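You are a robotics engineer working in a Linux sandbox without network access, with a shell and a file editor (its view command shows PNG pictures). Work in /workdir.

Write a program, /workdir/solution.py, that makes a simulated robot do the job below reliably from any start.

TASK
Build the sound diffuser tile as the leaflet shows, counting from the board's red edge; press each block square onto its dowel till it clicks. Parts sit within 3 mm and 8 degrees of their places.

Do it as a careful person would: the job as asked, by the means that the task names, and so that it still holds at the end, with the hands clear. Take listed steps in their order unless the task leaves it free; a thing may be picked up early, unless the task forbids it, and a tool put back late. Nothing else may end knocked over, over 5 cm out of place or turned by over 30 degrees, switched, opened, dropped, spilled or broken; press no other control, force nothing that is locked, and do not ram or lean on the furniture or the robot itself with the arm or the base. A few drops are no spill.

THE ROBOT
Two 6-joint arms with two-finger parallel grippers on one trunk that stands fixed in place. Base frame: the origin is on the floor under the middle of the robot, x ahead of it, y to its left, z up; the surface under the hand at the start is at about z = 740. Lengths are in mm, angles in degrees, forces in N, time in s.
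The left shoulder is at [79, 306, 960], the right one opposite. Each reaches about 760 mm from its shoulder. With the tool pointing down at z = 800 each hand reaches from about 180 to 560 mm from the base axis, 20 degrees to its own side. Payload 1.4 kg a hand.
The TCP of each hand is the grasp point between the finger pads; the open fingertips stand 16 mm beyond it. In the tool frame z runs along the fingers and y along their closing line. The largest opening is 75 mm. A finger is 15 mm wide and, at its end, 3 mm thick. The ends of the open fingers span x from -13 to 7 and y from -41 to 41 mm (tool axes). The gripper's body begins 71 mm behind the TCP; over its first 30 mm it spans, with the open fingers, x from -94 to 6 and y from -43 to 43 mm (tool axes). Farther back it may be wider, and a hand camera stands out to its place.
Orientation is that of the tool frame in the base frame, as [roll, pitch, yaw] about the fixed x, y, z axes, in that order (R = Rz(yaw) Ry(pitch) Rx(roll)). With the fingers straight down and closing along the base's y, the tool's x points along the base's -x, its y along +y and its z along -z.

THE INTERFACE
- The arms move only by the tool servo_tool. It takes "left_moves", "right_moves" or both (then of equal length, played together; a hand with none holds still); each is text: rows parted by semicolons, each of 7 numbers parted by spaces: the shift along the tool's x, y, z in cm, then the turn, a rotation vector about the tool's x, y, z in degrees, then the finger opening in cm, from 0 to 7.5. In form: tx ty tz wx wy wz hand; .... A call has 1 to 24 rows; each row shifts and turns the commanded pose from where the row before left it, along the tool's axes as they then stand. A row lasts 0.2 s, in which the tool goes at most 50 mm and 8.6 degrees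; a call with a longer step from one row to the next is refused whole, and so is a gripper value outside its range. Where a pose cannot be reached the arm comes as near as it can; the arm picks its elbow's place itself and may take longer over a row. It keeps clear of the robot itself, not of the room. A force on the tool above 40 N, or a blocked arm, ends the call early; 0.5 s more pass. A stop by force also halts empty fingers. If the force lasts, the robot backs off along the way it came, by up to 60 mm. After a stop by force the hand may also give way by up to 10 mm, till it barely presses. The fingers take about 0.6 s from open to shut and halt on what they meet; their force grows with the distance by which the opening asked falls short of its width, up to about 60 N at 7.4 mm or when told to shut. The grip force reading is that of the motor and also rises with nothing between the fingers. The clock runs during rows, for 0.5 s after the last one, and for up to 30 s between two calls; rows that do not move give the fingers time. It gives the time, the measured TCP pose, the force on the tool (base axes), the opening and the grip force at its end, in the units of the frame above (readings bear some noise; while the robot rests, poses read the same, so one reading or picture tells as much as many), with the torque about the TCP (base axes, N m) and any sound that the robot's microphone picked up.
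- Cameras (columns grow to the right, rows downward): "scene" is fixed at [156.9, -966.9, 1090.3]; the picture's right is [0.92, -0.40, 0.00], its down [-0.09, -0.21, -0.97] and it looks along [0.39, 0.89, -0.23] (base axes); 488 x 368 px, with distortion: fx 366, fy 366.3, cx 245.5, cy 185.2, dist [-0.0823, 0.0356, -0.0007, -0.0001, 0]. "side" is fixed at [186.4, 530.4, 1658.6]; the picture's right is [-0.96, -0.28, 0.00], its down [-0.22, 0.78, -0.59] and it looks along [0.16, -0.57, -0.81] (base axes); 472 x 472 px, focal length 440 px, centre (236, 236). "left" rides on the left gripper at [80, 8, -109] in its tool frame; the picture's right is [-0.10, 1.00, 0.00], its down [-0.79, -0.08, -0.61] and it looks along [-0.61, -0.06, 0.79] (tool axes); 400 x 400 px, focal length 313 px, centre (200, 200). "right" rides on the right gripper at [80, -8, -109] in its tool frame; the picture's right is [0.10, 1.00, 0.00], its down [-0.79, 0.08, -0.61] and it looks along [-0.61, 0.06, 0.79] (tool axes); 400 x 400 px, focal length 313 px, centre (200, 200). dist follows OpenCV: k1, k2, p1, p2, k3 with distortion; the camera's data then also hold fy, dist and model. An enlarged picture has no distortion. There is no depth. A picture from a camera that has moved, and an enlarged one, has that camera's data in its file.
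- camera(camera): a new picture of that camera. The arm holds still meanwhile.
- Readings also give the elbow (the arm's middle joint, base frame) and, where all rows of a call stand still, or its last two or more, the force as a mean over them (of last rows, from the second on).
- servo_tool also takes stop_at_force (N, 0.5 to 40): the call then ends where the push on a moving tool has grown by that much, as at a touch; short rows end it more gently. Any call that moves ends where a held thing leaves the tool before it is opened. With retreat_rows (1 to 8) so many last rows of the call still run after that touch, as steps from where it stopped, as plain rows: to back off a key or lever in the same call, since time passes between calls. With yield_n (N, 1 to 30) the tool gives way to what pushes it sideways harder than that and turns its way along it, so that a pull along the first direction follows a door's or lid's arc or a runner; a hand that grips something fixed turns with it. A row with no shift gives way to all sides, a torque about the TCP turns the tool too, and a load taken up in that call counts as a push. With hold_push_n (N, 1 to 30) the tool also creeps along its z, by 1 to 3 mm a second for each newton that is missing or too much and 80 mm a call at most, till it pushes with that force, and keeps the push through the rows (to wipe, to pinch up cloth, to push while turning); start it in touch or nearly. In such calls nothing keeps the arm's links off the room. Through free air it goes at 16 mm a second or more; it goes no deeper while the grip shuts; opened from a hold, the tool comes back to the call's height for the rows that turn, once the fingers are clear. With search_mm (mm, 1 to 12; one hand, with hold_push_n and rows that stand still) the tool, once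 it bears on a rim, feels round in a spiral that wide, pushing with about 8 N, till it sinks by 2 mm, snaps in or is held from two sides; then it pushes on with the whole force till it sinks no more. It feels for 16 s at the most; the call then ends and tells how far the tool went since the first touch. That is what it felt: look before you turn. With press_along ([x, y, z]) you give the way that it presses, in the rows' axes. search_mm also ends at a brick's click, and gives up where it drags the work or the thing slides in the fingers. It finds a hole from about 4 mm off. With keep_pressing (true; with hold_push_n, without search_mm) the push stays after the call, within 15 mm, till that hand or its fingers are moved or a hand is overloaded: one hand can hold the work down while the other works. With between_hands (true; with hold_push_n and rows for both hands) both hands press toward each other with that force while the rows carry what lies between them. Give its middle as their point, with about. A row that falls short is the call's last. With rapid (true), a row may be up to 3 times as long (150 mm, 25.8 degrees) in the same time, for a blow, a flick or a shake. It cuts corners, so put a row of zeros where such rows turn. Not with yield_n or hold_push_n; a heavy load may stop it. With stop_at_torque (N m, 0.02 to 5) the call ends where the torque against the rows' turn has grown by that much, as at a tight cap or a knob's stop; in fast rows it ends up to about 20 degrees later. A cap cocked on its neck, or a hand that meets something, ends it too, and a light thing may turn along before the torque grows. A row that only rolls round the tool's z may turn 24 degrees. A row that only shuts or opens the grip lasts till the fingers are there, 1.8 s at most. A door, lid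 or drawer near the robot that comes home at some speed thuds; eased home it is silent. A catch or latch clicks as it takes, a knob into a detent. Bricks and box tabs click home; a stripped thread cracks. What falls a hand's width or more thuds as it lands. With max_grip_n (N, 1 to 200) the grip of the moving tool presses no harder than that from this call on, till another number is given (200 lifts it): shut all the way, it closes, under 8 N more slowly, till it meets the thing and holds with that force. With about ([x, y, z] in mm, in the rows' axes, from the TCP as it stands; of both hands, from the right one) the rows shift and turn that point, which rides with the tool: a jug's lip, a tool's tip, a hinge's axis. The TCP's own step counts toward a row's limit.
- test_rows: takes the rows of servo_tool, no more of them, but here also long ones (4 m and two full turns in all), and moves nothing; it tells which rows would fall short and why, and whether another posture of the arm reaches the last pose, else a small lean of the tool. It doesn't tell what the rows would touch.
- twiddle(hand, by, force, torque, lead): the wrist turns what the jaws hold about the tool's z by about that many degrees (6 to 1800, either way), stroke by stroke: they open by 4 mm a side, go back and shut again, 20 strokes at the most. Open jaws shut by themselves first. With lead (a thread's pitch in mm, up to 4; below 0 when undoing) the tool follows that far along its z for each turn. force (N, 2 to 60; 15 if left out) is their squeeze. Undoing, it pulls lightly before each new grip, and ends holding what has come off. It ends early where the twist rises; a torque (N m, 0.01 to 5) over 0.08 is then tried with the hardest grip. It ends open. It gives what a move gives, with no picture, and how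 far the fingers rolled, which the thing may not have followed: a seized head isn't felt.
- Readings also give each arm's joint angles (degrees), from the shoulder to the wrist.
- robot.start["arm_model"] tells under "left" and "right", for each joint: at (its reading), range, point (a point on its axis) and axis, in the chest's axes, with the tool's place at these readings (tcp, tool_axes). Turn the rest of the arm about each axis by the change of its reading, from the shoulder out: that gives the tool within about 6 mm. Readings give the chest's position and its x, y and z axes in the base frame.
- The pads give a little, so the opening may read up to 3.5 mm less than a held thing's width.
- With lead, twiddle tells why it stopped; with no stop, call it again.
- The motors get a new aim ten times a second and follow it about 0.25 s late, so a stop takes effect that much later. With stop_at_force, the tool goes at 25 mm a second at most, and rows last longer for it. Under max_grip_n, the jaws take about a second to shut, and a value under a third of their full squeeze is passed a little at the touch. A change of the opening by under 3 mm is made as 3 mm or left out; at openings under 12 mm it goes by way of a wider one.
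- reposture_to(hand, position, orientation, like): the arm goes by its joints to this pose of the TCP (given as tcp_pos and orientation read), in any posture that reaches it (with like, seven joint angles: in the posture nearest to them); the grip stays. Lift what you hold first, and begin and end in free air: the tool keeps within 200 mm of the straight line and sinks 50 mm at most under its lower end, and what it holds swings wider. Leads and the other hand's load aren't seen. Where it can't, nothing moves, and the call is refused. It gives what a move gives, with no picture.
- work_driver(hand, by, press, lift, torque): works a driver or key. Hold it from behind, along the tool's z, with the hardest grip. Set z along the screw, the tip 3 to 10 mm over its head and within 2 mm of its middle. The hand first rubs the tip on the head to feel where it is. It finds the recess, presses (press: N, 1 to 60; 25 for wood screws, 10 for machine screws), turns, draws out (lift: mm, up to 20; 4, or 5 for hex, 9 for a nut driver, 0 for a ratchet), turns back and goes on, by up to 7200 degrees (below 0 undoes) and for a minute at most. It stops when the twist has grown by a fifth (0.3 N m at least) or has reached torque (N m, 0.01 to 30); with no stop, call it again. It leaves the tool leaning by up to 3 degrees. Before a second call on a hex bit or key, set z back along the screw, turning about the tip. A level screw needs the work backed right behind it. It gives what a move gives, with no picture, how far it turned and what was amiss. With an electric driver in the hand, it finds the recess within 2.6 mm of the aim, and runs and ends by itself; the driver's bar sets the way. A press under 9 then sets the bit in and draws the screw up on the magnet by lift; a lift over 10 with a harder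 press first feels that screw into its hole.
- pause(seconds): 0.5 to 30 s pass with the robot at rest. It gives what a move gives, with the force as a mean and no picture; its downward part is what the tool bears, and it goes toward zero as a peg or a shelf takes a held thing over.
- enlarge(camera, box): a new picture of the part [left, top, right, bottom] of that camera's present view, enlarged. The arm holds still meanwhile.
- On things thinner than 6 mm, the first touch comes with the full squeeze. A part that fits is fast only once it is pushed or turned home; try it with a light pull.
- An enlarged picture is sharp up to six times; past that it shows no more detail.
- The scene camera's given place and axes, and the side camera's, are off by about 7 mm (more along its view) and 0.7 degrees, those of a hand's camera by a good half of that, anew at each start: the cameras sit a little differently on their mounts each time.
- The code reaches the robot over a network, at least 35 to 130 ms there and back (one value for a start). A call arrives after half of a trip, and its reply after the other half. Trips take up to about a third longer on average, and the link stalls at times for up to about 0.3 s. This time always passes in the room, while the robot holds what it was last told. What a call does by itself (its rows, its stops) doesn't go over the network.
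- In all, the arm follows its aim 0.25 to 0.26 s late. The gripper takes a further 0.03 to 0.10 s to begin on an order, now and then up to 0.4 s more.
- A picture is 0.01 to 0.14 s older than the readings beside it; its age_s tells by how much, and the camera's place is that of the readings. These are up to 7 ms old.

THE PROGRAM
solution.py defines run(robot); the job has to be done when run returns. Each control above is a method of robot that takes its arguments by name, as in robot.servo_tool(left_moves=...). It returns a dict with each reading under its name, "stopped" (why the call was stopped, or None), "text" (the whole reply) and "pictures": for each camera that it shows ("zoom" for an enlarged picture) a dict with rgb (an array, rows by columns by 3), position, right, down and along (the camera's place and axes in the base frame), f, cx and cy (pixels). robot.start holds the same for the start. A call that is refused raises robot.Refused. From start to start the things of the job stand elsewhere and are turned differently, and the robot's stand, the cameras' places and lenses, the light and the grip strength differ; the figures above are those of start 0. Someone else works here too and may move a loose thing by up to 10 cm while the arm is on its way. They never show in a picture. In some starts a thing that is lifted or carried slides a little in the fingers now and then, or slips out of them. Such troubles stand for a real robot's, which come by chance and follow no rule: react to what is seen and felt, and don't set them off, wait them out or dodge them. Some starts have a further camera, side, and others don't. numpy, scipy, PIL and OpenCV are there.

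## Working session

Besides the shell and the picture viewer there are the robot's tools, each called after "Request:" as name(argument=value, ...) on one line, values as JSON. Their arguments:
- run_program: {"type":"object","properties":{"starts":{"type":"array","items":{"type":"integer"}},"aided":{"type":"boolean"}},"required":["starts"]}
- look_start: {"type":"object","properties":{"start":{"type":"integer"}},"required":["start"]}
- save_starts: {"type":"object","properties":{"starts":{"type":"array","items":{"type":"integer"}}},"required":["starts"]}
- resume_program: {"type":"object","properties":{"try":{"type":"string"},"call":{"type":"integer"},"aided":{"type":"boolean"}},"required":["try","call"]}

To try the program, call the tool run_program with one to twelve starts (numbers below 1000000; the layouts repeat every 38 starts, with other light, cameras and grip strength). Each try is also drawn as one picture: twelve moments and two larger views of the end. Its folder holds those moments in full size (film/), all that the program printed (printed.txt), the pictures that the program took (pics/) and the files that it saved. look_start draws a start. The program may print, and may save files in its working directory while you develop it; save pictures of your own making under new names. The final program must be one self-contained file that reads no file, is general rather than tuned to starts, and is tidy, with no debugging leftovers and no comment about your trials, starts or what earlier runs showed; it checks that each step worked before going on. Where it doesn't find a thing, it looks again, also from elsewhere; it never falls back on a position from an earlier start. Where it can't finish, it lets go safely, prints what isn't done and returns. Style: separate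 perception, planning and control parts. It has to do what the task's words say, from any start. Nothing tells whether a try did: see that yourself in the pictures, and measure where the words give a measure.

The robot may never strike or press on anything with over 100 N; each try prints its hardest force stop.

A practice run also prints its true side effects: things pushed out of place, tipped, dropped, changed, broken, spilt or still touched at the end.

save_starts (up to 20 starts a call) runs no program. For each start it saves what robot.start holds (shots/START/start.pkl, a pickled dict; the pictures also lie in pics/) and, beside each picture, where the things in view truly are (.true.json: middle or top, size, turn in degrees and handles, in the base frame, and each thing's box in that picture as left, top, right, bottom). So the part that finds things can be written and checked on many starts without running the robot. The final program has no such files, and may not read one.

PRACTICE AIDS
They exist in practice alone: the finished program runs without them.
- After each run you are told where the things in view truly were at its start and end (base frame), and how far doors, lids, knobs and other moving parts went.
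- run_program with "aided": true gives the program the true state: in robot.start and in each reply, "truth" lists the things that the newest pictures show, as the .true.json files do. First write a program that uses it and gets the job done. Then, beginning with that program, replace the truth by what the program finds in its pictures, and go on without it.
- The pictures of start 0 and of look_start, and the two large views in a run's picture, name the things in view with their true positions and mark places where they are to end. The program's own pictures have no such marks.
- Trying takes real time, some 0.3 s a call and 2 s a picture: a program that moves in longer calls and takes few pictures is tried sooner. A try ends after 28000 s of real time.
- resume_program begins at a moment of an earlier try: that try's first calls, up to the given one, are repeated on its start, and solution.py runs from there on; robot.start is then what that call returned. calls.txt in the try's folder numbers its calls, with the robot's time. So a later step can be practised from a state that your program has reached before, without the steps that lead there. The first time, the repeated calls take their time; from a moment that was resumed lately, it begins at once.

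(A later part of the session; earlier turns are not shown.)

```bash
cd /workdir && cat src/4_control.py
```

```text
# ======================================================================================
# Control
# ======================================================================================

MOST_ROWS = 24
DITHER = np.radians([0.6, -0.8, 0.8, 1.5, 1.5, 1.5])  # a little over the joints' dead bands
TREMBLE = DITHER * [[1], [-1]]
JIGGLE = np.r_[TREMBLE, TREMBLE * (-1, 1, 1, 1, -1, -1)]


class Setback(Exception):
    """A step went wrong; the job looks again and goes on from what it finds."""


def dithered(postures, shares, pattern=TREMBLE):
    """The postures with a shake laid over them, which keeps friction from holding joints back."""
    return [joints + share * shake
            for joints, share, shake in zip(postures, shares, itertools.cycle(pattern))]


class Hand:
    """Moves one arm along postures, and keeps its readings."""

    def __init__(self, robot, arm):
        self.robot, self.arm, self.side = robot, arm, arm.side
        self.reply = robot.start
        self.aim, self.opening = self.joints, FULL_OPENING
        self.clicks = 0  # heard while this hand moved, less the pops of blocks that came off again
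        self.anchor()

    @property
    def joints(self):
        return self.arm.solve(read_tool_pose(self.reply, self.side))

    @property
    def tool(self):
        return self.arm.true_tool(self.joints)

    @property
    def width(self):
        return self.reply[self.side + "_grip_width"]

    @property
    def holding(self):
        return self.opening == 0 and self.width > 20

    def listen(self, reply):
        for line in reply["text"].splitlines():
            if line.startswith("heard"):
                self.clicks += line.count("snap") + line.count("click") - line.count("pop")
        return reply

    def picture(self):
        reply = self.listen(self.robot.camera(camera=self.side))
        return View(self.arm, reply["pictures"][self.side], self.width)

    def anchor(self):
        """Make the present pose the commanded one, from which rows count."""
        self.aim = self.joints
        position, orientation, like = (list(self.reply[f"{self.side}_{name}"])
                                       for name in ("tcp_pos", "orientation", "joint angles"))
        try:
            self.reply = self.listen(self.robot.reposture_to(
                hand=self.side, position=position, orientation=orientation, like=like))
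        except self.robot.Refused:
            self.rest(0.5)

    def rest(self, seconds):
        self.reply = self.listen(self.robot.pause(seconds=seconds))

    def play(self, way, opening=None, pace=45.0, may_stop=False):
        """Pass through the postures, one to a row unless that would be more than pace mm."""
        loaded = self.holding and not opening
        self.opening = self.opening if opening is None else opening
        postures = self.paced(np.clip(way, JOINT_LOW, JOINT_HIGH), pace)
        for first in range(0, len(postures), MOST_ROWS):
            trouble = self.send(postures[first:first + MOST_ROWS])
            if trouble:
                self.anchor()
            if loaded and not self.holding:
                raise Setback(f"the block slipped from the {self.side} hand")
            if trouble and may_stop:
                return
            if trouble:
                raise Setback(f"the {self.side} arm {trouble}")

    def send(self, postures):
        """Play one call's rows; returns what kept the arm from following them, or None."""
        poses = [self.arm.links(joints)[-1] for joints in (self.aim, *postures)]
        steps = [to_step(inverse(a) @ b) for a, b in zip(poses, poses[1:])]
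        rows = [(*step[:3] / 10, *np.degrees(step[3:]), self.opening / 10) for step in steps]
        text = ";".join(" ".join(f"{value:.5f}" for value in row) for row in rows)
        try:
            self.reply = self.listen(self.robot.servo_tool(**{self.side + "_moves": text}))
        except self.robot.Refused:
            return "refused a move"
        self.aim = postures[-1]
        if "out of reach" in self.reply["text"] or "short by" in self.reply["text"]:
            return "fell short of its aim"
        return "was stopped" if self.reply["stopped"] else None

    def paced(self, way, pace):
        """The way from the present aim, cut into rows of at most pace mm."""
        postures, last = [], self.aim
        for goal in way:
            poses = [self.arm.links(joints)[-1] for joints in np.linspace(last, goal, 7)]
            steps = np.array([to_step(inverse(a) @ b) for a, b in zip(poses, poses[1:])])
            count = 6 * max(np.linalg.norm(steps[:, :3], axis=1).max() / pace,
                            np.linalg.norm(steps[:, 3:], axis=1).max() / np.radians(7.5))
            postures += list(np.linspace(last, goal, int(count) + 2)[1:])
            last = goal
        return postures

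    def travel(self, way, opening=None):
        """Follow a way of postures and come to rest at its end."""
        postures = [self.aim] + self.paced(way, 38.0)
        easing = [0.3 * postures[-2] + 0.7 * postures[-1]]
        self.play(postures[1:-1] + easing + [way[-1]] * 2, opening)

    def line(self, start, goal, pace):
        """Postures, after the start, that take the tool straight to the goal pose."""
        shift = start[:3, 3] - goal[:3, 3]
        count = int(np.linalg.norm(shift) / pace) + 1
        return [self.arm.joints_for(shifted(goal, shift * (1 - index / count)))
                for index in range(1, count + 1)]

    def slide(self, goal, pace=15.0, shake=0.0, opening=None):
        """Move the tool in a straight line."""
        postures = self.paced(self.line(self.arm.true_tool(self.aim), goal, pace), 2 * pace)
        if shake:
            shares = [shake] * len(postures) + [0.6 * shake, 0.3 * shake, 0.0]
            postures = dithered(postures + [self.arm.joints_for(goal)] * 3, shares)
        self.play(postures, opening)

    def settle(self, goal, point, tolerance, trim=(0.0, 0.0, 0.0)):
        """Bring a point of the tool frame to rest over its place at the goal pose. The trim is
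        the shift of the aim that makes up for the arm's trailing; returns its new value."""
        for attempt in range(7):
            miss = transform(self.tool, point) - transform(goal, point)
            trim = trim - (0.4 if attempt else 0.3) * miss
            if max(np.hypot(*miss[:2]), 0.7 * abs(miss[2])) < tolerance * (1 + (attempt / 5) ** 2):
                log("   settle", attempt, miss, trim)  # DEV
                return trim
            if np.linalg.norm(miss) > 16:
                break
            joints = self.arm.joints_for(shifted(goal, trim))
            self.play(dithered([joints] * 6, (1.0, 0.85, 0.65, 0.45, 0.2, 0.0)))
        log("NOTE settle", attempt, miss)  # DEV
        raise Setback(f"the {self.side} hand doesn't come to its aim")

    def push(self, pose, forces, shake):
        """Bear down on what stops the tool at this pose, with one force to a row, jiggling."""
        aims = [pushing_aim(self.arm, pose, force) for force in forces]
        self.play(dithered(aims, [shake] * (len(aims) - 1) + [0.0], JIGGLE), may_stop=True)

    def ease(self, pose, force):
        self.play([pushing_aim(self.arm, pose, force)], pace=12.0, may_stop=True)

    def shut(self):
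        self.play([self.aim] * 2, 0.0)

    def open(self, opening, aim):
        """Open the fingers while the aim goes over to this one. A stop halts them, so insist."""
        for _ in range(3):
            self.play(np.linspace(self.aim, aim, 3), opening, may_stop=True)
            if self.width > opening - 4:
                return
        raise Setback(f"the {self.side} hand doesn't open")
```

```bash
cd /workdir && cat src/5_job.py
```

```text
class Rig:
    """Takes either hand to postures and viewpoints; only one is over the table at a time."""

    def __init__(self, robot, scene):
        self.scene, self.planner = scene, Planner(scene)
        self.hands = {arm: Hand(robot, arm) for arm in scene.arms.values()}

    @staticmethod
    def rest_posture(arm):
        return arm.solve(make_pose((200, 490 * arm.sign, 1000), tool_rotation(0.7 * arm.sign, 0.0)))

    def move(self, arm, joints, opening=None):
        hand = self.hands[arm]
        way = self.planner.route(arm, hand.aim, joints, max(hand.opening, opening or 0))
        if way is None:
            raise Setback(f"no free way for the {arm.side} arm")
        hand.travel(way, opening)

    def park(self, arm):
        if np.max(abs(self.hands[arm].aim - self.rest_posture(arm))) > 0.05:
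            self.move(arm, self.rest_posture(arm))

    def go(self, arm, joints, opening=None):
        for other in self.hands:
            if other is not arm:
                self.park(other)
        self.move(arm, joints, opening)

    def rise(self, arm):
        hand = self.hands[arm]
        tool = arm.true_tool(hand.aim)
        hand.slide(raised(tool, self.planner.free_height(arm, tool, hand.opening)))

    def go_above(self, arm, tool, opening=None):
        height = self.planner.free_height(arm, tool, opening or self.hands[arm].opening)
        self.go(arm, arm.joints_for(raised(tool, height)), opening)

    def nearest_arm(self, point):
        return min(self.hands, key=lambda arm: np.hypot(*(point[:2] - arm.foot[:2, 3])))

    def look(self, arm, target, distance, turn, tilt):
        """A view of the target, or None. Turn and tilt are wishes, in degrees; the turn counts
        from the way that leads from the arm's foot to the target."""
        yaw = bearing(arm, target) + np.radians(turn)
        opening = None if self.scene.load(arm) else FULL_OPENING
        joints = self.planner.viewpoint(arm, target, distance, yaw, np.radians(tilt))
        if joints is None:
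            return None
        self.go(arm, joints, opening)
        return self.hands[arm].picture()


# ======================================================================================
# The job
# ======================================================================================

class Unfinished(Exception):
    """The job can't be taken any further."""


class Surveyor:
    """Looks round till the board, the leaflet and the blocks are known."""

    def __init__(self, rig):
        self.rig, self.scene = rig, rig.scene
        self.hints = []  # where blocks that have gone missing were last known to be
        self.ghosts = []  # places at which a closer look showed no block

    def survey(self):
        scene, views = self.scene, []
        scene.clear()
        for arm in self.rig.hands:
            views += self.calibrate(arm)
        views += self.locate_leaflet(views)
        for arm in reversed(self.rig.hands):
            views += self.sweep(arm, 0.0)
        for view in views:
            scene.observe(view)
        find_blocks(scene, views)
        first_reading, scene.plan = scene.plan, self.read_leaflet()
        log("plan", "".join(scene.plan.get(c, "-")[0] for c in CELLS), scene.leaflet.local[:3, 3], scene.plan == first_reading)  # DEV
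        if scene.plan != first_reading:
            for block in scene.blocks:
                scene.remove(block)
            find_blocks(scene, views)
        for view in views:
            scene.observe(view)
            dump("survey", self.scene, view)  # DEV

    def locate_board(self, arm):
        """A view in which the arm's camera is matched to the board."""
        scene = self.scene
        for x, y in ((430, -30), (380, 60), (380, -140), (500, 0), (450, -200), (450, 160)):
            middle = scene.board.local[:2, 3] + (x - 430, y + 30) if scene.board else (x, y)
            view = self.rig.look(arm, np.r_[middle, TABLE_Z], 440, 15 * arm.sign, 5)
            seen = find_board(view) if view else None
            if seen is None:
                continue
            fresh = scene.board is None
            if fresh:
                scene.board = Board(resting_pose(seen, BOARD_SIZE))
                scene.add(scene.board)
                scene.doubt_slide(scene.board, 80.0, 10.0)
            if match_board(scene, view):
                return view
            dump("noboard", self.scene, view)  # DEV
            if fresh:
                scene.remove(scene.board)
                scene.board = None
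        raise Setback("the board wasn't found")

    def calibrate(self, arm):
        """Learn the arm's errors from views of the board in differing postures."""
        views = [self.locate_board(arm)]
        for distance, turn, tilt in ((350, 40, 10), (280, 65, 0), (300, -15, 0), (300, 25, 25),
                                     (380, 0, 10), (330, 50, 15), (260, 20, 5)):
            view = self.rig.look(arm, self.scene.board.local[:3, 3], distance, turn * arm.sign, tilt)
            if view and match_board(self.scene, view):
                views.append(view)
            if len(views) == 5:
                return views
        raise Setback(f"the {arm.side} camera's pictures don't match the board")

    def locate_leaflet(self, views):
        """Find the dowels and the leaflet, with a first reading of the plan; returns the new views."""
        scene, looks = self.scene, []
        for aside in (-120, -40, -200, 60, 160):
            target = scene.board.local[:3, 3] + (170, aside, 40)
            arm = self.rig.nearest_arm(target)
            view = self.rig.look(arm, target, 330, -np.degrees(bearing(arm, target)), 30)
            if view is None:
                continue
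            looks.append(view)
            for other in views + looks:
                scene.observe(other)
            pose = find_leaflet(looks, scene.board)
            dowels = find_dowels(scene, views + looks)
            if pose is None or dowels is None:
                continue
            scene.leaflet, scene.board.dowels = Leaflet(pose), dowels
            scene.add(scene.leaflet)
            scene.doubt_slide(scene.leaflet, 10.0, 5.0)
            scene.doubt(scene.leaflet, spread(3.0, 0.3))
            for other in [view] + views + looks:
                scene.fit(other)
            scene.plan = read_plan(scene, looks, 0.5)
            if scene.plan:
                return looks
            scene.remove(scene.leaflet)
            scene.leaflet = None
        raise Setback("the leaflet wasn't found")

    def read_leaflet(self):
        """The plan as read from close by, past the blocks that stand in front of it."""
        middle, views = self.scene.leaflet.plan_points([(0, 0)])[0], []
        arm = self.rig.nearest_arm(middle)
        for tilt, yaw in itertools.product((5, 30), (0, 35, -35, 70, -70)):
            view = self.rig.look(arm, middle, 290, yaw - np.degrees(bearing(arm, middle)), tilt)
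            if view:
                self.scene.observe(view)
                dump("leaflet", self.scene, view)  # DEV
                views.append(view)
                plan = read_plan(self.scene, views, 0.55 + 0.3 / len(views))
                if plan:
                    return plan
        raise Setback("the leaflet couldn't be read")

    def sweep(self, arm, turn):
        """Views that cover the arm's side of the table round the board."""
        views = []
        for ahead, aside in ((200, 280), (100, 170), (30, 310), (-60, 200), (-140, 290), (-150, 60)):
            target = self.scene.board.local[:3, 3] + (ahead, aside * arm.sign, 20)
            view = self.rig.look(arm, target, 370, turn, 0)
            if view:
                self.scene.observe(view, fingers=True)
                views.append(view)
        return views

    def study(self, arm, target, distance, turn=0.0, tilt=5.0):
        """Look at the target and update the scene; returns the sightings."""
        view = self.rig.look(arm, target, distance, turn, tilt)
        return self.take_in(view) if view else {}

    def take_in(self, view):
        """Update the scene from a view; returns the sightings. If little in it matches, the arm
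        may not have come to rest yet, so a later picture takes its place."""
        scene, load, before = self.scene, self.scene.load(view.arm), self.scene.snapshot()
        dump("before", self.scene, view)  # DEV
        sightings = scene.observe(view)
        if pooled(sighting for body, sighting in sightings.items() if body is not load).doubtful:
            scene.restore(before)
            self.rig.hands[view.arm].rest(2.5)
            view = self.rig.hands[view.arm].picture()
            log("NOTE retake", REC.k, REC.n)  # DEV
            dump("before", self.scene, view)  # DEV
            sightings = scene.observe(view)
        slid = find_load(scene, view) if load and sightings.get(load, UNSEEN).quality < 0.88 else None
        if slid is not None:
            scene.restore(before)
            scene.assign(load, view.arm, slid)
            scene.doubt(load, spread(1.5, 2.0))
            sightings = scene.observe(view)
        dump("after", self.scene, view, sightings)  # DEV
        for block in scene.loose:
            if block.tumbled and sightings.get(block, UNSEEN).good and find_hole(scene, [view], block):
                raise Setback(f"the {block} has its hole at the other end")
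        return sightings

    def confirm(self, block):
        """Make sure, by views of its own, that a loose block is where it is thought to be."""
        place = block.local[:3, 3]
        for turn in (0, 50, -50):
            sighting = self.study(self.rig.nearest_arm(place), place, 280, turn).get(block, UNSEEN)
            if sighting.good:
                return
            if sighting.bad:
                break
        self.ghosts.append(place)
        self.forget(block, place)
        raise Setback(f"the {block} isn't where it was")

    def forget(self, block, place):
        self.hints.append(np.r_[place[:2], TABLE_Z + 20])
        self.scene.remove(block)

    def find_missing(self):
        """Look for the blocks whose places are unknown: round the hints, then everywhere."""
        scene, views = self.scene, []
        for (turn, tilt), hint in itertools.product(((0, 0), (50, 10), (-50, 10), (0, -25)), self.hints):
            view = self.rig.look(self.rig.nearest_arm(hint), hint, 400, turn, tilt)
            if view:
                scene.observe(view)
                views.append(view)
                dump("hint", self.scene, view)  # DEV
        for turn in (None, 30, -30):
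            for arm in self.rig.hands if turn else ():
                views += self.sweep(arm, turn)
            find_blocks(scene, views, () if self.hints else self.ghosts, bool(self.hints))
            if scene.complete:
                self.hints = []
                return


class Mounting:
    """Brings a held block down between its neighbours, onto its dowel and home."""
    HOVER, CLICK_TRAVEL = 7.0, 1.0

    def __init__(self, surveyor, transfer):
        self.surveyor, self.scene = surveyor, surveyor.scene
        self.block, self.cell = transfer.block, transfer.cell
        self.hand = surveyor.rig.hands[transfer.put.arm]
        self.seat = inverse(self.scene.board.local) @ transfer.target
        self.earlier_clicks, self.trim = self.hand.clicks, np.zeros(3)

    @property
    def clicked(self):
        return self.hand.clicks > self.earlier_clicks

    def tool(self, shift=(0.0, 0.0, 0.0)):
        """The tool's pose with the block so far from its seat, in the board's axes."""
        return self.scene.board.local @ shifted(self.seat, shift) @ inverse(self.block.local)

    @property
    def foot(self):
        return transform(self.block.local, (0, 0, -self.block.size[2] / 2))

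    @property
    def offset(self):
        """Of the block's foot from its seat."""
        return transform(self.hand.tool, self.foot) - transform(self.tool(), self.foot)

    @property
    def height(self):
        return self.offset[2]

    def carry_out(self):
        """Ends with the block clicked home and let go, or else with a setback and the block held.

        A block that leans jams on its dowel, so each further press begins with a new grip."""
        try:
            self.lower()
        except Setback:
            if not self.clicked:
                raise
        for force, cant in zip(np.repeat(PRESS_FORCES, (2, 3)), (0.0, 0.0, 1.2, -1.2, 0.0)):
            self.press(force)
            self.let_go()
            if self.clicked:
                return
            self.regrip(cant)
        raise Setback(f"the {self.block} didn't click")

    def lower(self):
        self.sight()
        for gate in entry_gates(self.scene, self.cell):
            if not any(self.pass_edges(gate) for _ in range(4)):
                raise Setback(f"the {self.block} didn't pass its neighbours")
        if not any(self.thread(aside) for aside in ((0, 0), (0, 0), (2, 0), (-1, 2), (-1, -2))):
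            raise Setback(f"the {self.block} didn't go onto its dowel")

    def sight(self):
        """Measure anew how the block sits in the fingers and where the board is."""
        held = self.block.local
        self.scene.doubt(self.block, spread(1.0, 1.5))
        self.scene.doubt_slide(self.scene.board, 1.0, 0.4)
        sightings = self.surveyor.take_in(self.hand.picture())
        tile = tile_sighting(self.scene.board, sightings)
        log("   sight", transform(self.hand.tool, self.foot) - transform(self.tool(), self.foot), "tile %d %.2f" % (tile.marks, tile.edges))  # DEV
        if sightings.get(self.block, UNSEEN).bad or displacement(self.block, held, self.block.local) > 8:
            raise Setback(f"the {self.block} has slid in the fingers")
        if tile.marks >= 30 and tile.edges < 0.5:
            raise Setback("the board isn't where it was")

    def aim(self, gate, height):
        return shifted(raised(self.tool(gate), height), self.trim)

    def hover(self, gate):
        self.hand.slide(self.aim(gate, self.HOVER), 10.0, 0.7)
        reckoned = self.offset
        self.sight()
        if np.linalg.norm(self.offset - reckoned) > 2:
            self.hand.slide(self.aim(gate, self.HOVER), 10.0, 0.7)
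        self.trim = self.hand.settle(raised(self.tool(gate), self.HOVER), self.foot, 1.4, self.trim)

    def pass_edges(self, gate):
        self.hover(gate)
        self.hand.slide(self.aim(gate, -8.0), 2.5, 0.7)
        log("   gate", gate, transform(self.hand.tool, self.foot) - transform(self.tool(gate), self.foot))  # DEV
        return self.height < gate[2] - 3

    def thread(self, aside):
        """Let the hole feel its way onto the dowel under a light, growing push."""
        gate = np.r_[aside, DOWEL_HEIGHT - 1]
        self.hover(gate)
        self.hand.slide(self.aim(gate, 0.0), 2.0, 0.6)
        for forces in (np.linspace(1, 4, 13), np.linspace(4, 10, 13)):
            self.hand.push(self.aim(gate, 0.0), forces, 0.8)
            log("   thread", forces[-1], transform(self.hand.tool, self.foot) - transform(self.tool(), self.foot))  # DEV
            if self.clicked or self.height < DOWEL_HEIGHT / 2:
                return True
        return False

    def press(self, force):
        self.hand.push(self.tool(), force * np.minimum(np.linspace(0.4, 2.0, 9), 1), 0.5)
        log("   pressed", force, self.clicked, self.hand.reply[self.hand.side + "_contact_force"], np.degrees(to_step(self.hand.tool @ inverse(self.tool()))[3:]))  # DEV

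    def let_go(self):
        rest = raised(self.hand.tool, -self.height)
        self.hand.ease(rest, 2.5)
        self.hand.open(OPENING, self.hand.arm.joints_for(rest))

    def regrip(self, cant):
        """Grip the block, which has righted itself on its dowel, canted by so many degrees."""
        scene, hand, (yaw, tilt) = self.scene, self.hand, heading(self.tool())
        level = transform(self.tool(), GRIP_POINT)[2]
        scene.assign(self.block, scene.board, raised(self.seat, self.CLICK_TRAVEL))
        scene.doubt_slide(self.block, 0.3, 1.5)
        try:
            self.surveyor.take_in(hand.picture())
            middle = np.r_[self.block.pose()[:2, 3], level]
            hand.settle(grip_pose(middle, yaw, np.degrees(tilt), cant), GRIP_POINT, 1.5)
        finally:
            hand.shut()
            scene.assign(self.block, hand.arm, inverse(hand.tool) @ self.block.pose())


class Builder:
    """Carries the blocks to the board in the leaflet's order."""
    MOST_SETBACKS, MOST_STEPS = 40, 160

    def __init__(self, rig):
        self.rig, self.scene, self.planner = rig, rig.scene, rig.planner
        self.surveyor = Surveyor(rig)
        self.sequencer = self.transfer = self.last_take = None
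        self.failures = 0  # of the present transfer

    def open_cells(self):
        filled = {block.cell for block in self.scene.blocks}
        return [cell for cell in self.scene.plan or CELLS if cell not in filled]

    def build(self):
        setbacks, upset = 0, True
        for _ in range(self.MOST_STEPS):
            try:
                if upset:
                    self.recover()
                    upset = False
                if not self.open_cells():
                    self.check_tile()
                    return
                self.take_step()
            except Setback as setback:
                print(f"Trying again: {setback}.")
                log("SETBACK", clock(), REC.n, setback)  # DEV
                setbacks, upset = setbacks + 1, True
                setbacks += 2  # DEV
                if setbacks > self.MOST_SETBACKS:
                    break
        raise Unfinished("too many steps went wrong")

    def take_step(self):
        """Survey the table, deliver the block that is held, or else pick up the next one."""
        held = [block for block in self.scene.blocks if block not in self.scene.resting]
        if self.sequencer is None:
            self.surveyor.survey()
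            self.sequencer = Sequencer(self.scene, self.planner)
        elif held:
            self.deliver(held[0])
        else:
            self.transfer = None
            if not self.scene.complete:
                self.surveyor.find_missing()
            self.transfer, self.failures = self.choose_transfer(), 0
            self.pick(self.transfer.block, self.transfer.take)

    def choose_transfer(self):
        cells = self.open_cells()
        kind = min((self.scene.plan[cell] for cell in cells), key=BLOCK_HEIGHTS.get)
        transfer = self.sequencer.next_transfer(
            kind, [cell for cell in cells if self.scene.plan[cell] == kind])
        if transfer is None:
            dump("stuck", self.scene, self.rig.hands[self.scene.arms["left"]].picture())  # DEV
            for block in self.scene.loose:
                self.surveyor.confirm(block)
            raise Unfinished(f"no {kind} block can be brought to the board")
        log("TRANSFER", clock(), REC.n, transfer.block, transfer.block.local[:2, 3], transfer.take.arm.side, np.degrees(heading(transfer.take.tool)), transfer.cell or transfer.target[:2, 3], np.degrees(heading(transfer.put.tool)))  # DEV
        return transfer

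    def inspect(self, grip, target, distance):
        """Look at the target with the tool headed much as for the grip."""
        yaw, tilt = np.degrees(heading(grip.tool))
        return self.surveyor.study(grip.arm, target, distance,
                                   yaw - np.degrees(bearing(grip.arm, target)), np.clip(tilt, 0, 30))

    def pick(self, block, grip):
        arm, hand = grip.arm, self.rig.hands[grip.arm]
        hold = inverse(block.local) @ grip.tool
        sightings = self.inspect(grip, block.local[:3, 3], 240)
        for other in self.scene.loose:
            sighting = sightings.get(other, UNSEEN)
            if sighting.bad or (other is block and not sighting.good):
                self.surveyor.confirm(other)
        self.rig.go_above(arm, self.free_grip(block, hold, grip), grip.opening)
        hover = raised(block.local @ hold, 42.0)
        hand.slide(hover, 25.0, 0.5)
        hand.settle(hover, GRIP_POINT, 6.0)
        if self.surveyor.take_in(hand.picture()).get(block, UNSEEN).doubtful:
            self.rig.rise(arm)
            self.surveyor.confirm(block)
            raise Setback(f"the {block} isn't seen clearly under the fingers")
        tool = self.free_grip(block, hold, grip)
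        hand.slide(tool, 12.0, 0.7)
        hand.settle(tool, GRIP_POINT, 2.0)
        hand.shut()
        if not hand.holding:
            raise Setback(f"the fingers missed the {block}")
        self.last_take = grip._replace(tool=tool)
        self.scene.assign(block, arm, squared_in_fingers(inverse(hand.tool) @ block.local))
        self.scene.doubt(block, spread(1.0, 1.5))
        self.rig.rise(arm)

    def free_grip(self, block, hold, grip):
        """The tool's pose for this hold of the block as last seen, provided there is room."""
        tool = block.local @ hold
        gaps = self.planner.room((block, "unknown")).gaps(placed_shape(tool, hand_shape(grip.opening)))
        if gaps.min() < LEAST_GAP - 2 or not grip.arm.reaches(tool):
            raise Setback(f"the {block} needs another grip")
        return tool

    def deliver(self, block):
        planned = self.transfer if self.failures < 4 else self.sequencer.delivery(block, None)
        if planned is None or self.failures > 8:
            raise Unfinished(f"the held {block} can't be put down")
        self.check_destination(planned)
        self.transfer = self.sequencer.delivery(block, planned)
        if self.transfer is None:
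            raise Unfinished(f"there is no place for the held {block}")
        if self.transfer.cell:
            self.mount(self.transfer)
        else:
            self.set_down(self.transfer)

    def check_destination(self, transfer):
        """Look at the held block and at where it is to go."""
        block, board = transfer.block, self.scene.board
        for distance in (250, 320, 380):
            target = board.seat(transfer.cell, block.kind) if transfer.cell else transfer.target
            self.scene.doubt(block, spread(1.0, 1.5))
            sightings = self.inspect(transfer.put, np.r_[target[:2, 3], TABLE_Z + 20], distance)
            tile = tile_sighting(board, sightings)
            log("   destination tile %d %.2f" % (tile.marks, tile.edges))  # DEV
            if transfer.cell and tile.edges < 0.6:
                self.scene.doubt_slide(board, 60.0, 15.0)
                self.surveyor.locate_board(block.carrier)
            elif sightings.get(block, UNSEEN).good:
                return
        if transfer.cell:
            raise Setback(f"the held {block} and its place aren't seen clearly")

    def mount(self, transfer):
        block, arm = transfer.block, transfer.put.arm
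        self.rig.go_above(arm, transfer.put.tool)
        mounting = Mounting(self.surveyor, transfer)
        mounting.carry_out()
        log("   HOME")  # DEV
        self.scene.assign(block, self.scene.board, mounting.seat)
        self.scene.doubt_slide(block, 0.3, 1.0)
        self.scene.doubt_slide(self.scene.board, 1.5, 0.5)
        block.cell = transfer.cell
        self.sequencer.failed.clear()
        self.rig.rise(arm)

    def set_down(self, transfer):
        block, (arm, tool) = transfer.block, transfer.put[:2]
        hand = self.rig.hands[arm]
        self.rig.go_above(arm, tool)
        hand.slide(raised(tool, 6.0), 10.0, 0.5)
        hand.settle(raised(tool, 6.0), GRIP_POINT, 3.0)
        hand.slide(raised(tool, -2.0), 3.0, 0.5)
        hand.open(min(FULL_OPENING, hand.width + 17), hand.aim)
        self.scene.assign(block, None, resting_pose(hand.tool @ block.local, block.size))
        self.scene.doubt_slide(block, 1.5, 3.0)
        block.detours += 1
        self.rig.rise(arm)

    def check_tile(self):
        """Look at the finished tile: every block has to show at its seat."""
        middle = self.scene.board.local[:3, 3] + (0, 0, 50)
        unseen = set(self.scene.blocks)
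        for turn, arm in itertools.product((0, 40), self.rig.hands):
            sightings = self.surveyor.study(arm, middle, 330, turn * arm.sign, -10.0)
            log("final", arm.side, "%.2f" % tile_sighting(self.scene.board, sightings).edges, [(b.cell, s) for b, s in sightings.items() if s.bad and isinstance(b, Block)])  # DEV
            unseen = {block for block in unseen if sightings.get(block, UNSEEN).bad}
            if not unseen and tile_sighting(self.scene.board, sightings).edges > 0.6:
                return
        raise Unfinished("every block clicked, but the pictures of the tile don't match the leaflet")

    def recover(self):
        """Bring both hands into free air, and the scene into line with what they hold."""
        self.failures += 1
        if self.transfer:
            self.sequencer.failed.append(self.transfer)
        for arm, hand in self.rig.hands.items():
            block = self.scene.load(arm)
            if block and not hand.holding:
                self.surveyor.forget(block, hand.tool[:3, 3])
            if hand.width < OPENING - 4 and not self.scene.load(arm):
                hand.open(OPENING, hand.joints)
            self.rig.rise(arm)

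    def withdraw(self):
        """Put down what is still held and take both hands out of the way."""
        for _ in range(3):
            try:
                self.recover()
                for block in filter(None, map(self.scene.load, self.rig.hands)):
                    self.let_down(block)
                for arm in self.rig.hands:
                    self.rig.park(arm)
                return
            except Setback as setback:
                print(f"While withdrawing: {setback}.")

    def let_down(self, block):
        """Set the held block on a free spot, or else back where it was taken from."""
        self.set_down(self.sequencer.delivery(block, None)
                      or Transfer(block, None, self.last_take, None, None))


def run(robot):
    robot = Recorder(robot)  # DEV
    builder = Builder(Rig(robot, Scene(robot.start)))
    try:
        builder.build()
        print("The tile is built: every block clicked onto its dowel.")
    except Unfinished as reason:
        cells = ", ".join(f"row {row + 1} column {column + 1}" for row, column in builder.open_cells())
        print(f"Not finished: {reason}. Without a block, counting from the red edge: {cells or 'none'}.")
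    finally:
        builder.withdraw()
```

```bash
cd /workdir && for r in runs/0[12]*_* runs/03*_*; do if [ -f $r/log.txt ] && grep -q "slipped" $r/log.txt; then echo "== $r"; grep -E -B3 -A2 "slipped" $r/log.txt | cut -c1-190; fi; done 2>/dev/null | head -150
```

```text
== runs/029_start16
MOVED 128 244.1 orange block [349.0, -197.0, 767.0] -150.0 0
MOVED 128 244.1 beige block [314.0, -164.0, 759.0] 114.0 90
!! 128 244.1 stopped in row 6 (right hand): the held thing left the tool; the commanded pose is now the measured one ['stopped in row 6 (right hand): the held thing left the tool; the comman
SETBACK 244.9 129 the block slipped from the right hand
guess beige [ 317.8 -166.4] 0.39 [  1.  760.1]
guess beige [197.4 385.9] 0.09 [  1. 755.]
--
   sight [ -0.6  -3.1 110.8] tile 247 0.94
MOVED 327 638.1 orange block [480.0, -92.0, 772.0] 90.0 124
!! 327 638.1 stopped in row 7 (right hand): the held thing left the tool; the commanded pose is now the measured one ['stopped in row 7 (right hand): the held thing left the tool; the comman
SETBACK 638.9 328 the block slipped from the right hand
guess orange [475.  -94.4] 0.45 [  1.  768.9]
guess orange [519.3 385.4] 0.07 [  1.  767.1]
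== runs/029_start27
   settle 0 [ 1.  -1.8 -3.1] [-0.3  0.5  0.9]
   settle 1 [ 0.4 -2.  -2. ] [-0.8  1.3  1.2]
!! 913 1517.8 stopped in row 5 (right hand): the held thing left the tool; the commanded pose is now the measured one ['stopped in row 5 (right hand): the held thing left the tool; the comma
SETBACK 1518.6 914 the block slipped from the right hand
guess purple [ 505.6 -196. ] 0.79 [  1. 779.]
guess purple [ 517.4 -186.6] 0.17 [ -0.  757.2]
== runs/030_start16
MOVED 363 674.4 grey block [474.0, -190.0, 785.0] 26.0 61
!! 363 674.4 stopped in row 6 (right hand): the held thing left the tool; the commanded pose is now the measured one ['stopped in row 6 (right hand): the held thing left the tool; the comman
MOVED 364 675.2 grey block [457.0, -175.0, 766.0] -39.0 90
SETBACK 675.2 364 the block slipped from the right hand
guess grey [ 676.4 -224.6] 0.27 [  1. 793.]
guess grey [ 707.  -217.6] 0.34 [  1.  792.5]
== runs/032_start35
   settle 0 [-1.4 -0.5 -0.4] [0.4 0.1 0.1]
MOVED 337 689.6 orange block [228.0, 198.0, 759.0] -75.0 90
!! 337 689.6 stopped in row 1 (left hand): the held thing left the tool; the commanded pose is now the measured one ['heard: thud', 'stopped in row 1 (left hand): the held thing left the too
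SETBACK 690.3 338 the block slipped from the left hand
guess orange [224.8 202.8] 0.39 [  1.  768.2]
guess orange [228.2 197.2] 0.71 [ -0.  758.4]
== runs/032_start47
MOVED 477 900.9 grey block [542.0, -467.0, 763.0] -135.0 93
!! 477 900.9 stopped in row 7 (right hand): the held thing left the tool; the commanded pose is now the measured one ['stopped in row 7 (right hand): the held thing left the tool; the comman
MOVED 478 901.6 grey block [536.0, -471.0, 759.0] -129.0 90
SETBACK 901.6 478 the block slipped from the right hand
guess grey [ 384.6 -558.7] 0.13 [  1.  793.7]
guess grey [ 789.5 -334.6] 0.15 [  1.  792.5]
--
   destination tile 139 0.70
MOVED 570 1095.5 grey block [359.0, -30.0, 759.0] 90.0 90
!! 570 1095.5 stopped in row 10 (left hand): the held thing left the tool; the commanded pose is now the measured one ['stopped in row 10 (left hand): the held thing left the tool; the comma
SETBACK 1096.2 571 the block slipped from the left hand
guess grey [165.6  75.8] 0.55 [  1.  793.6]
guess grey [196.3 106.9] 0.63 [  1.  792.2]
== runs/032_start49
   settle 0 [ 0.7 -1.2 -2.2] [-0.2  0.4  0.7]
MOVED 334 623.7 purple block [481.0, 6.0, 759.0] -42.0 90
!! 334 623.7 stopped in row 6 (right hand): the held thing left the tool; the commanded pose is now the measured one ['stopped in row 6 (right hand): the held thing left the tool; the comman
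SETBACK 624.5 335 the block slipped from the right hand
guess purple [472.9  28.3] 0.1 [  1.  775.7]
guess purple [483.2   4.5] 0.85 [  0.  758.7]
```

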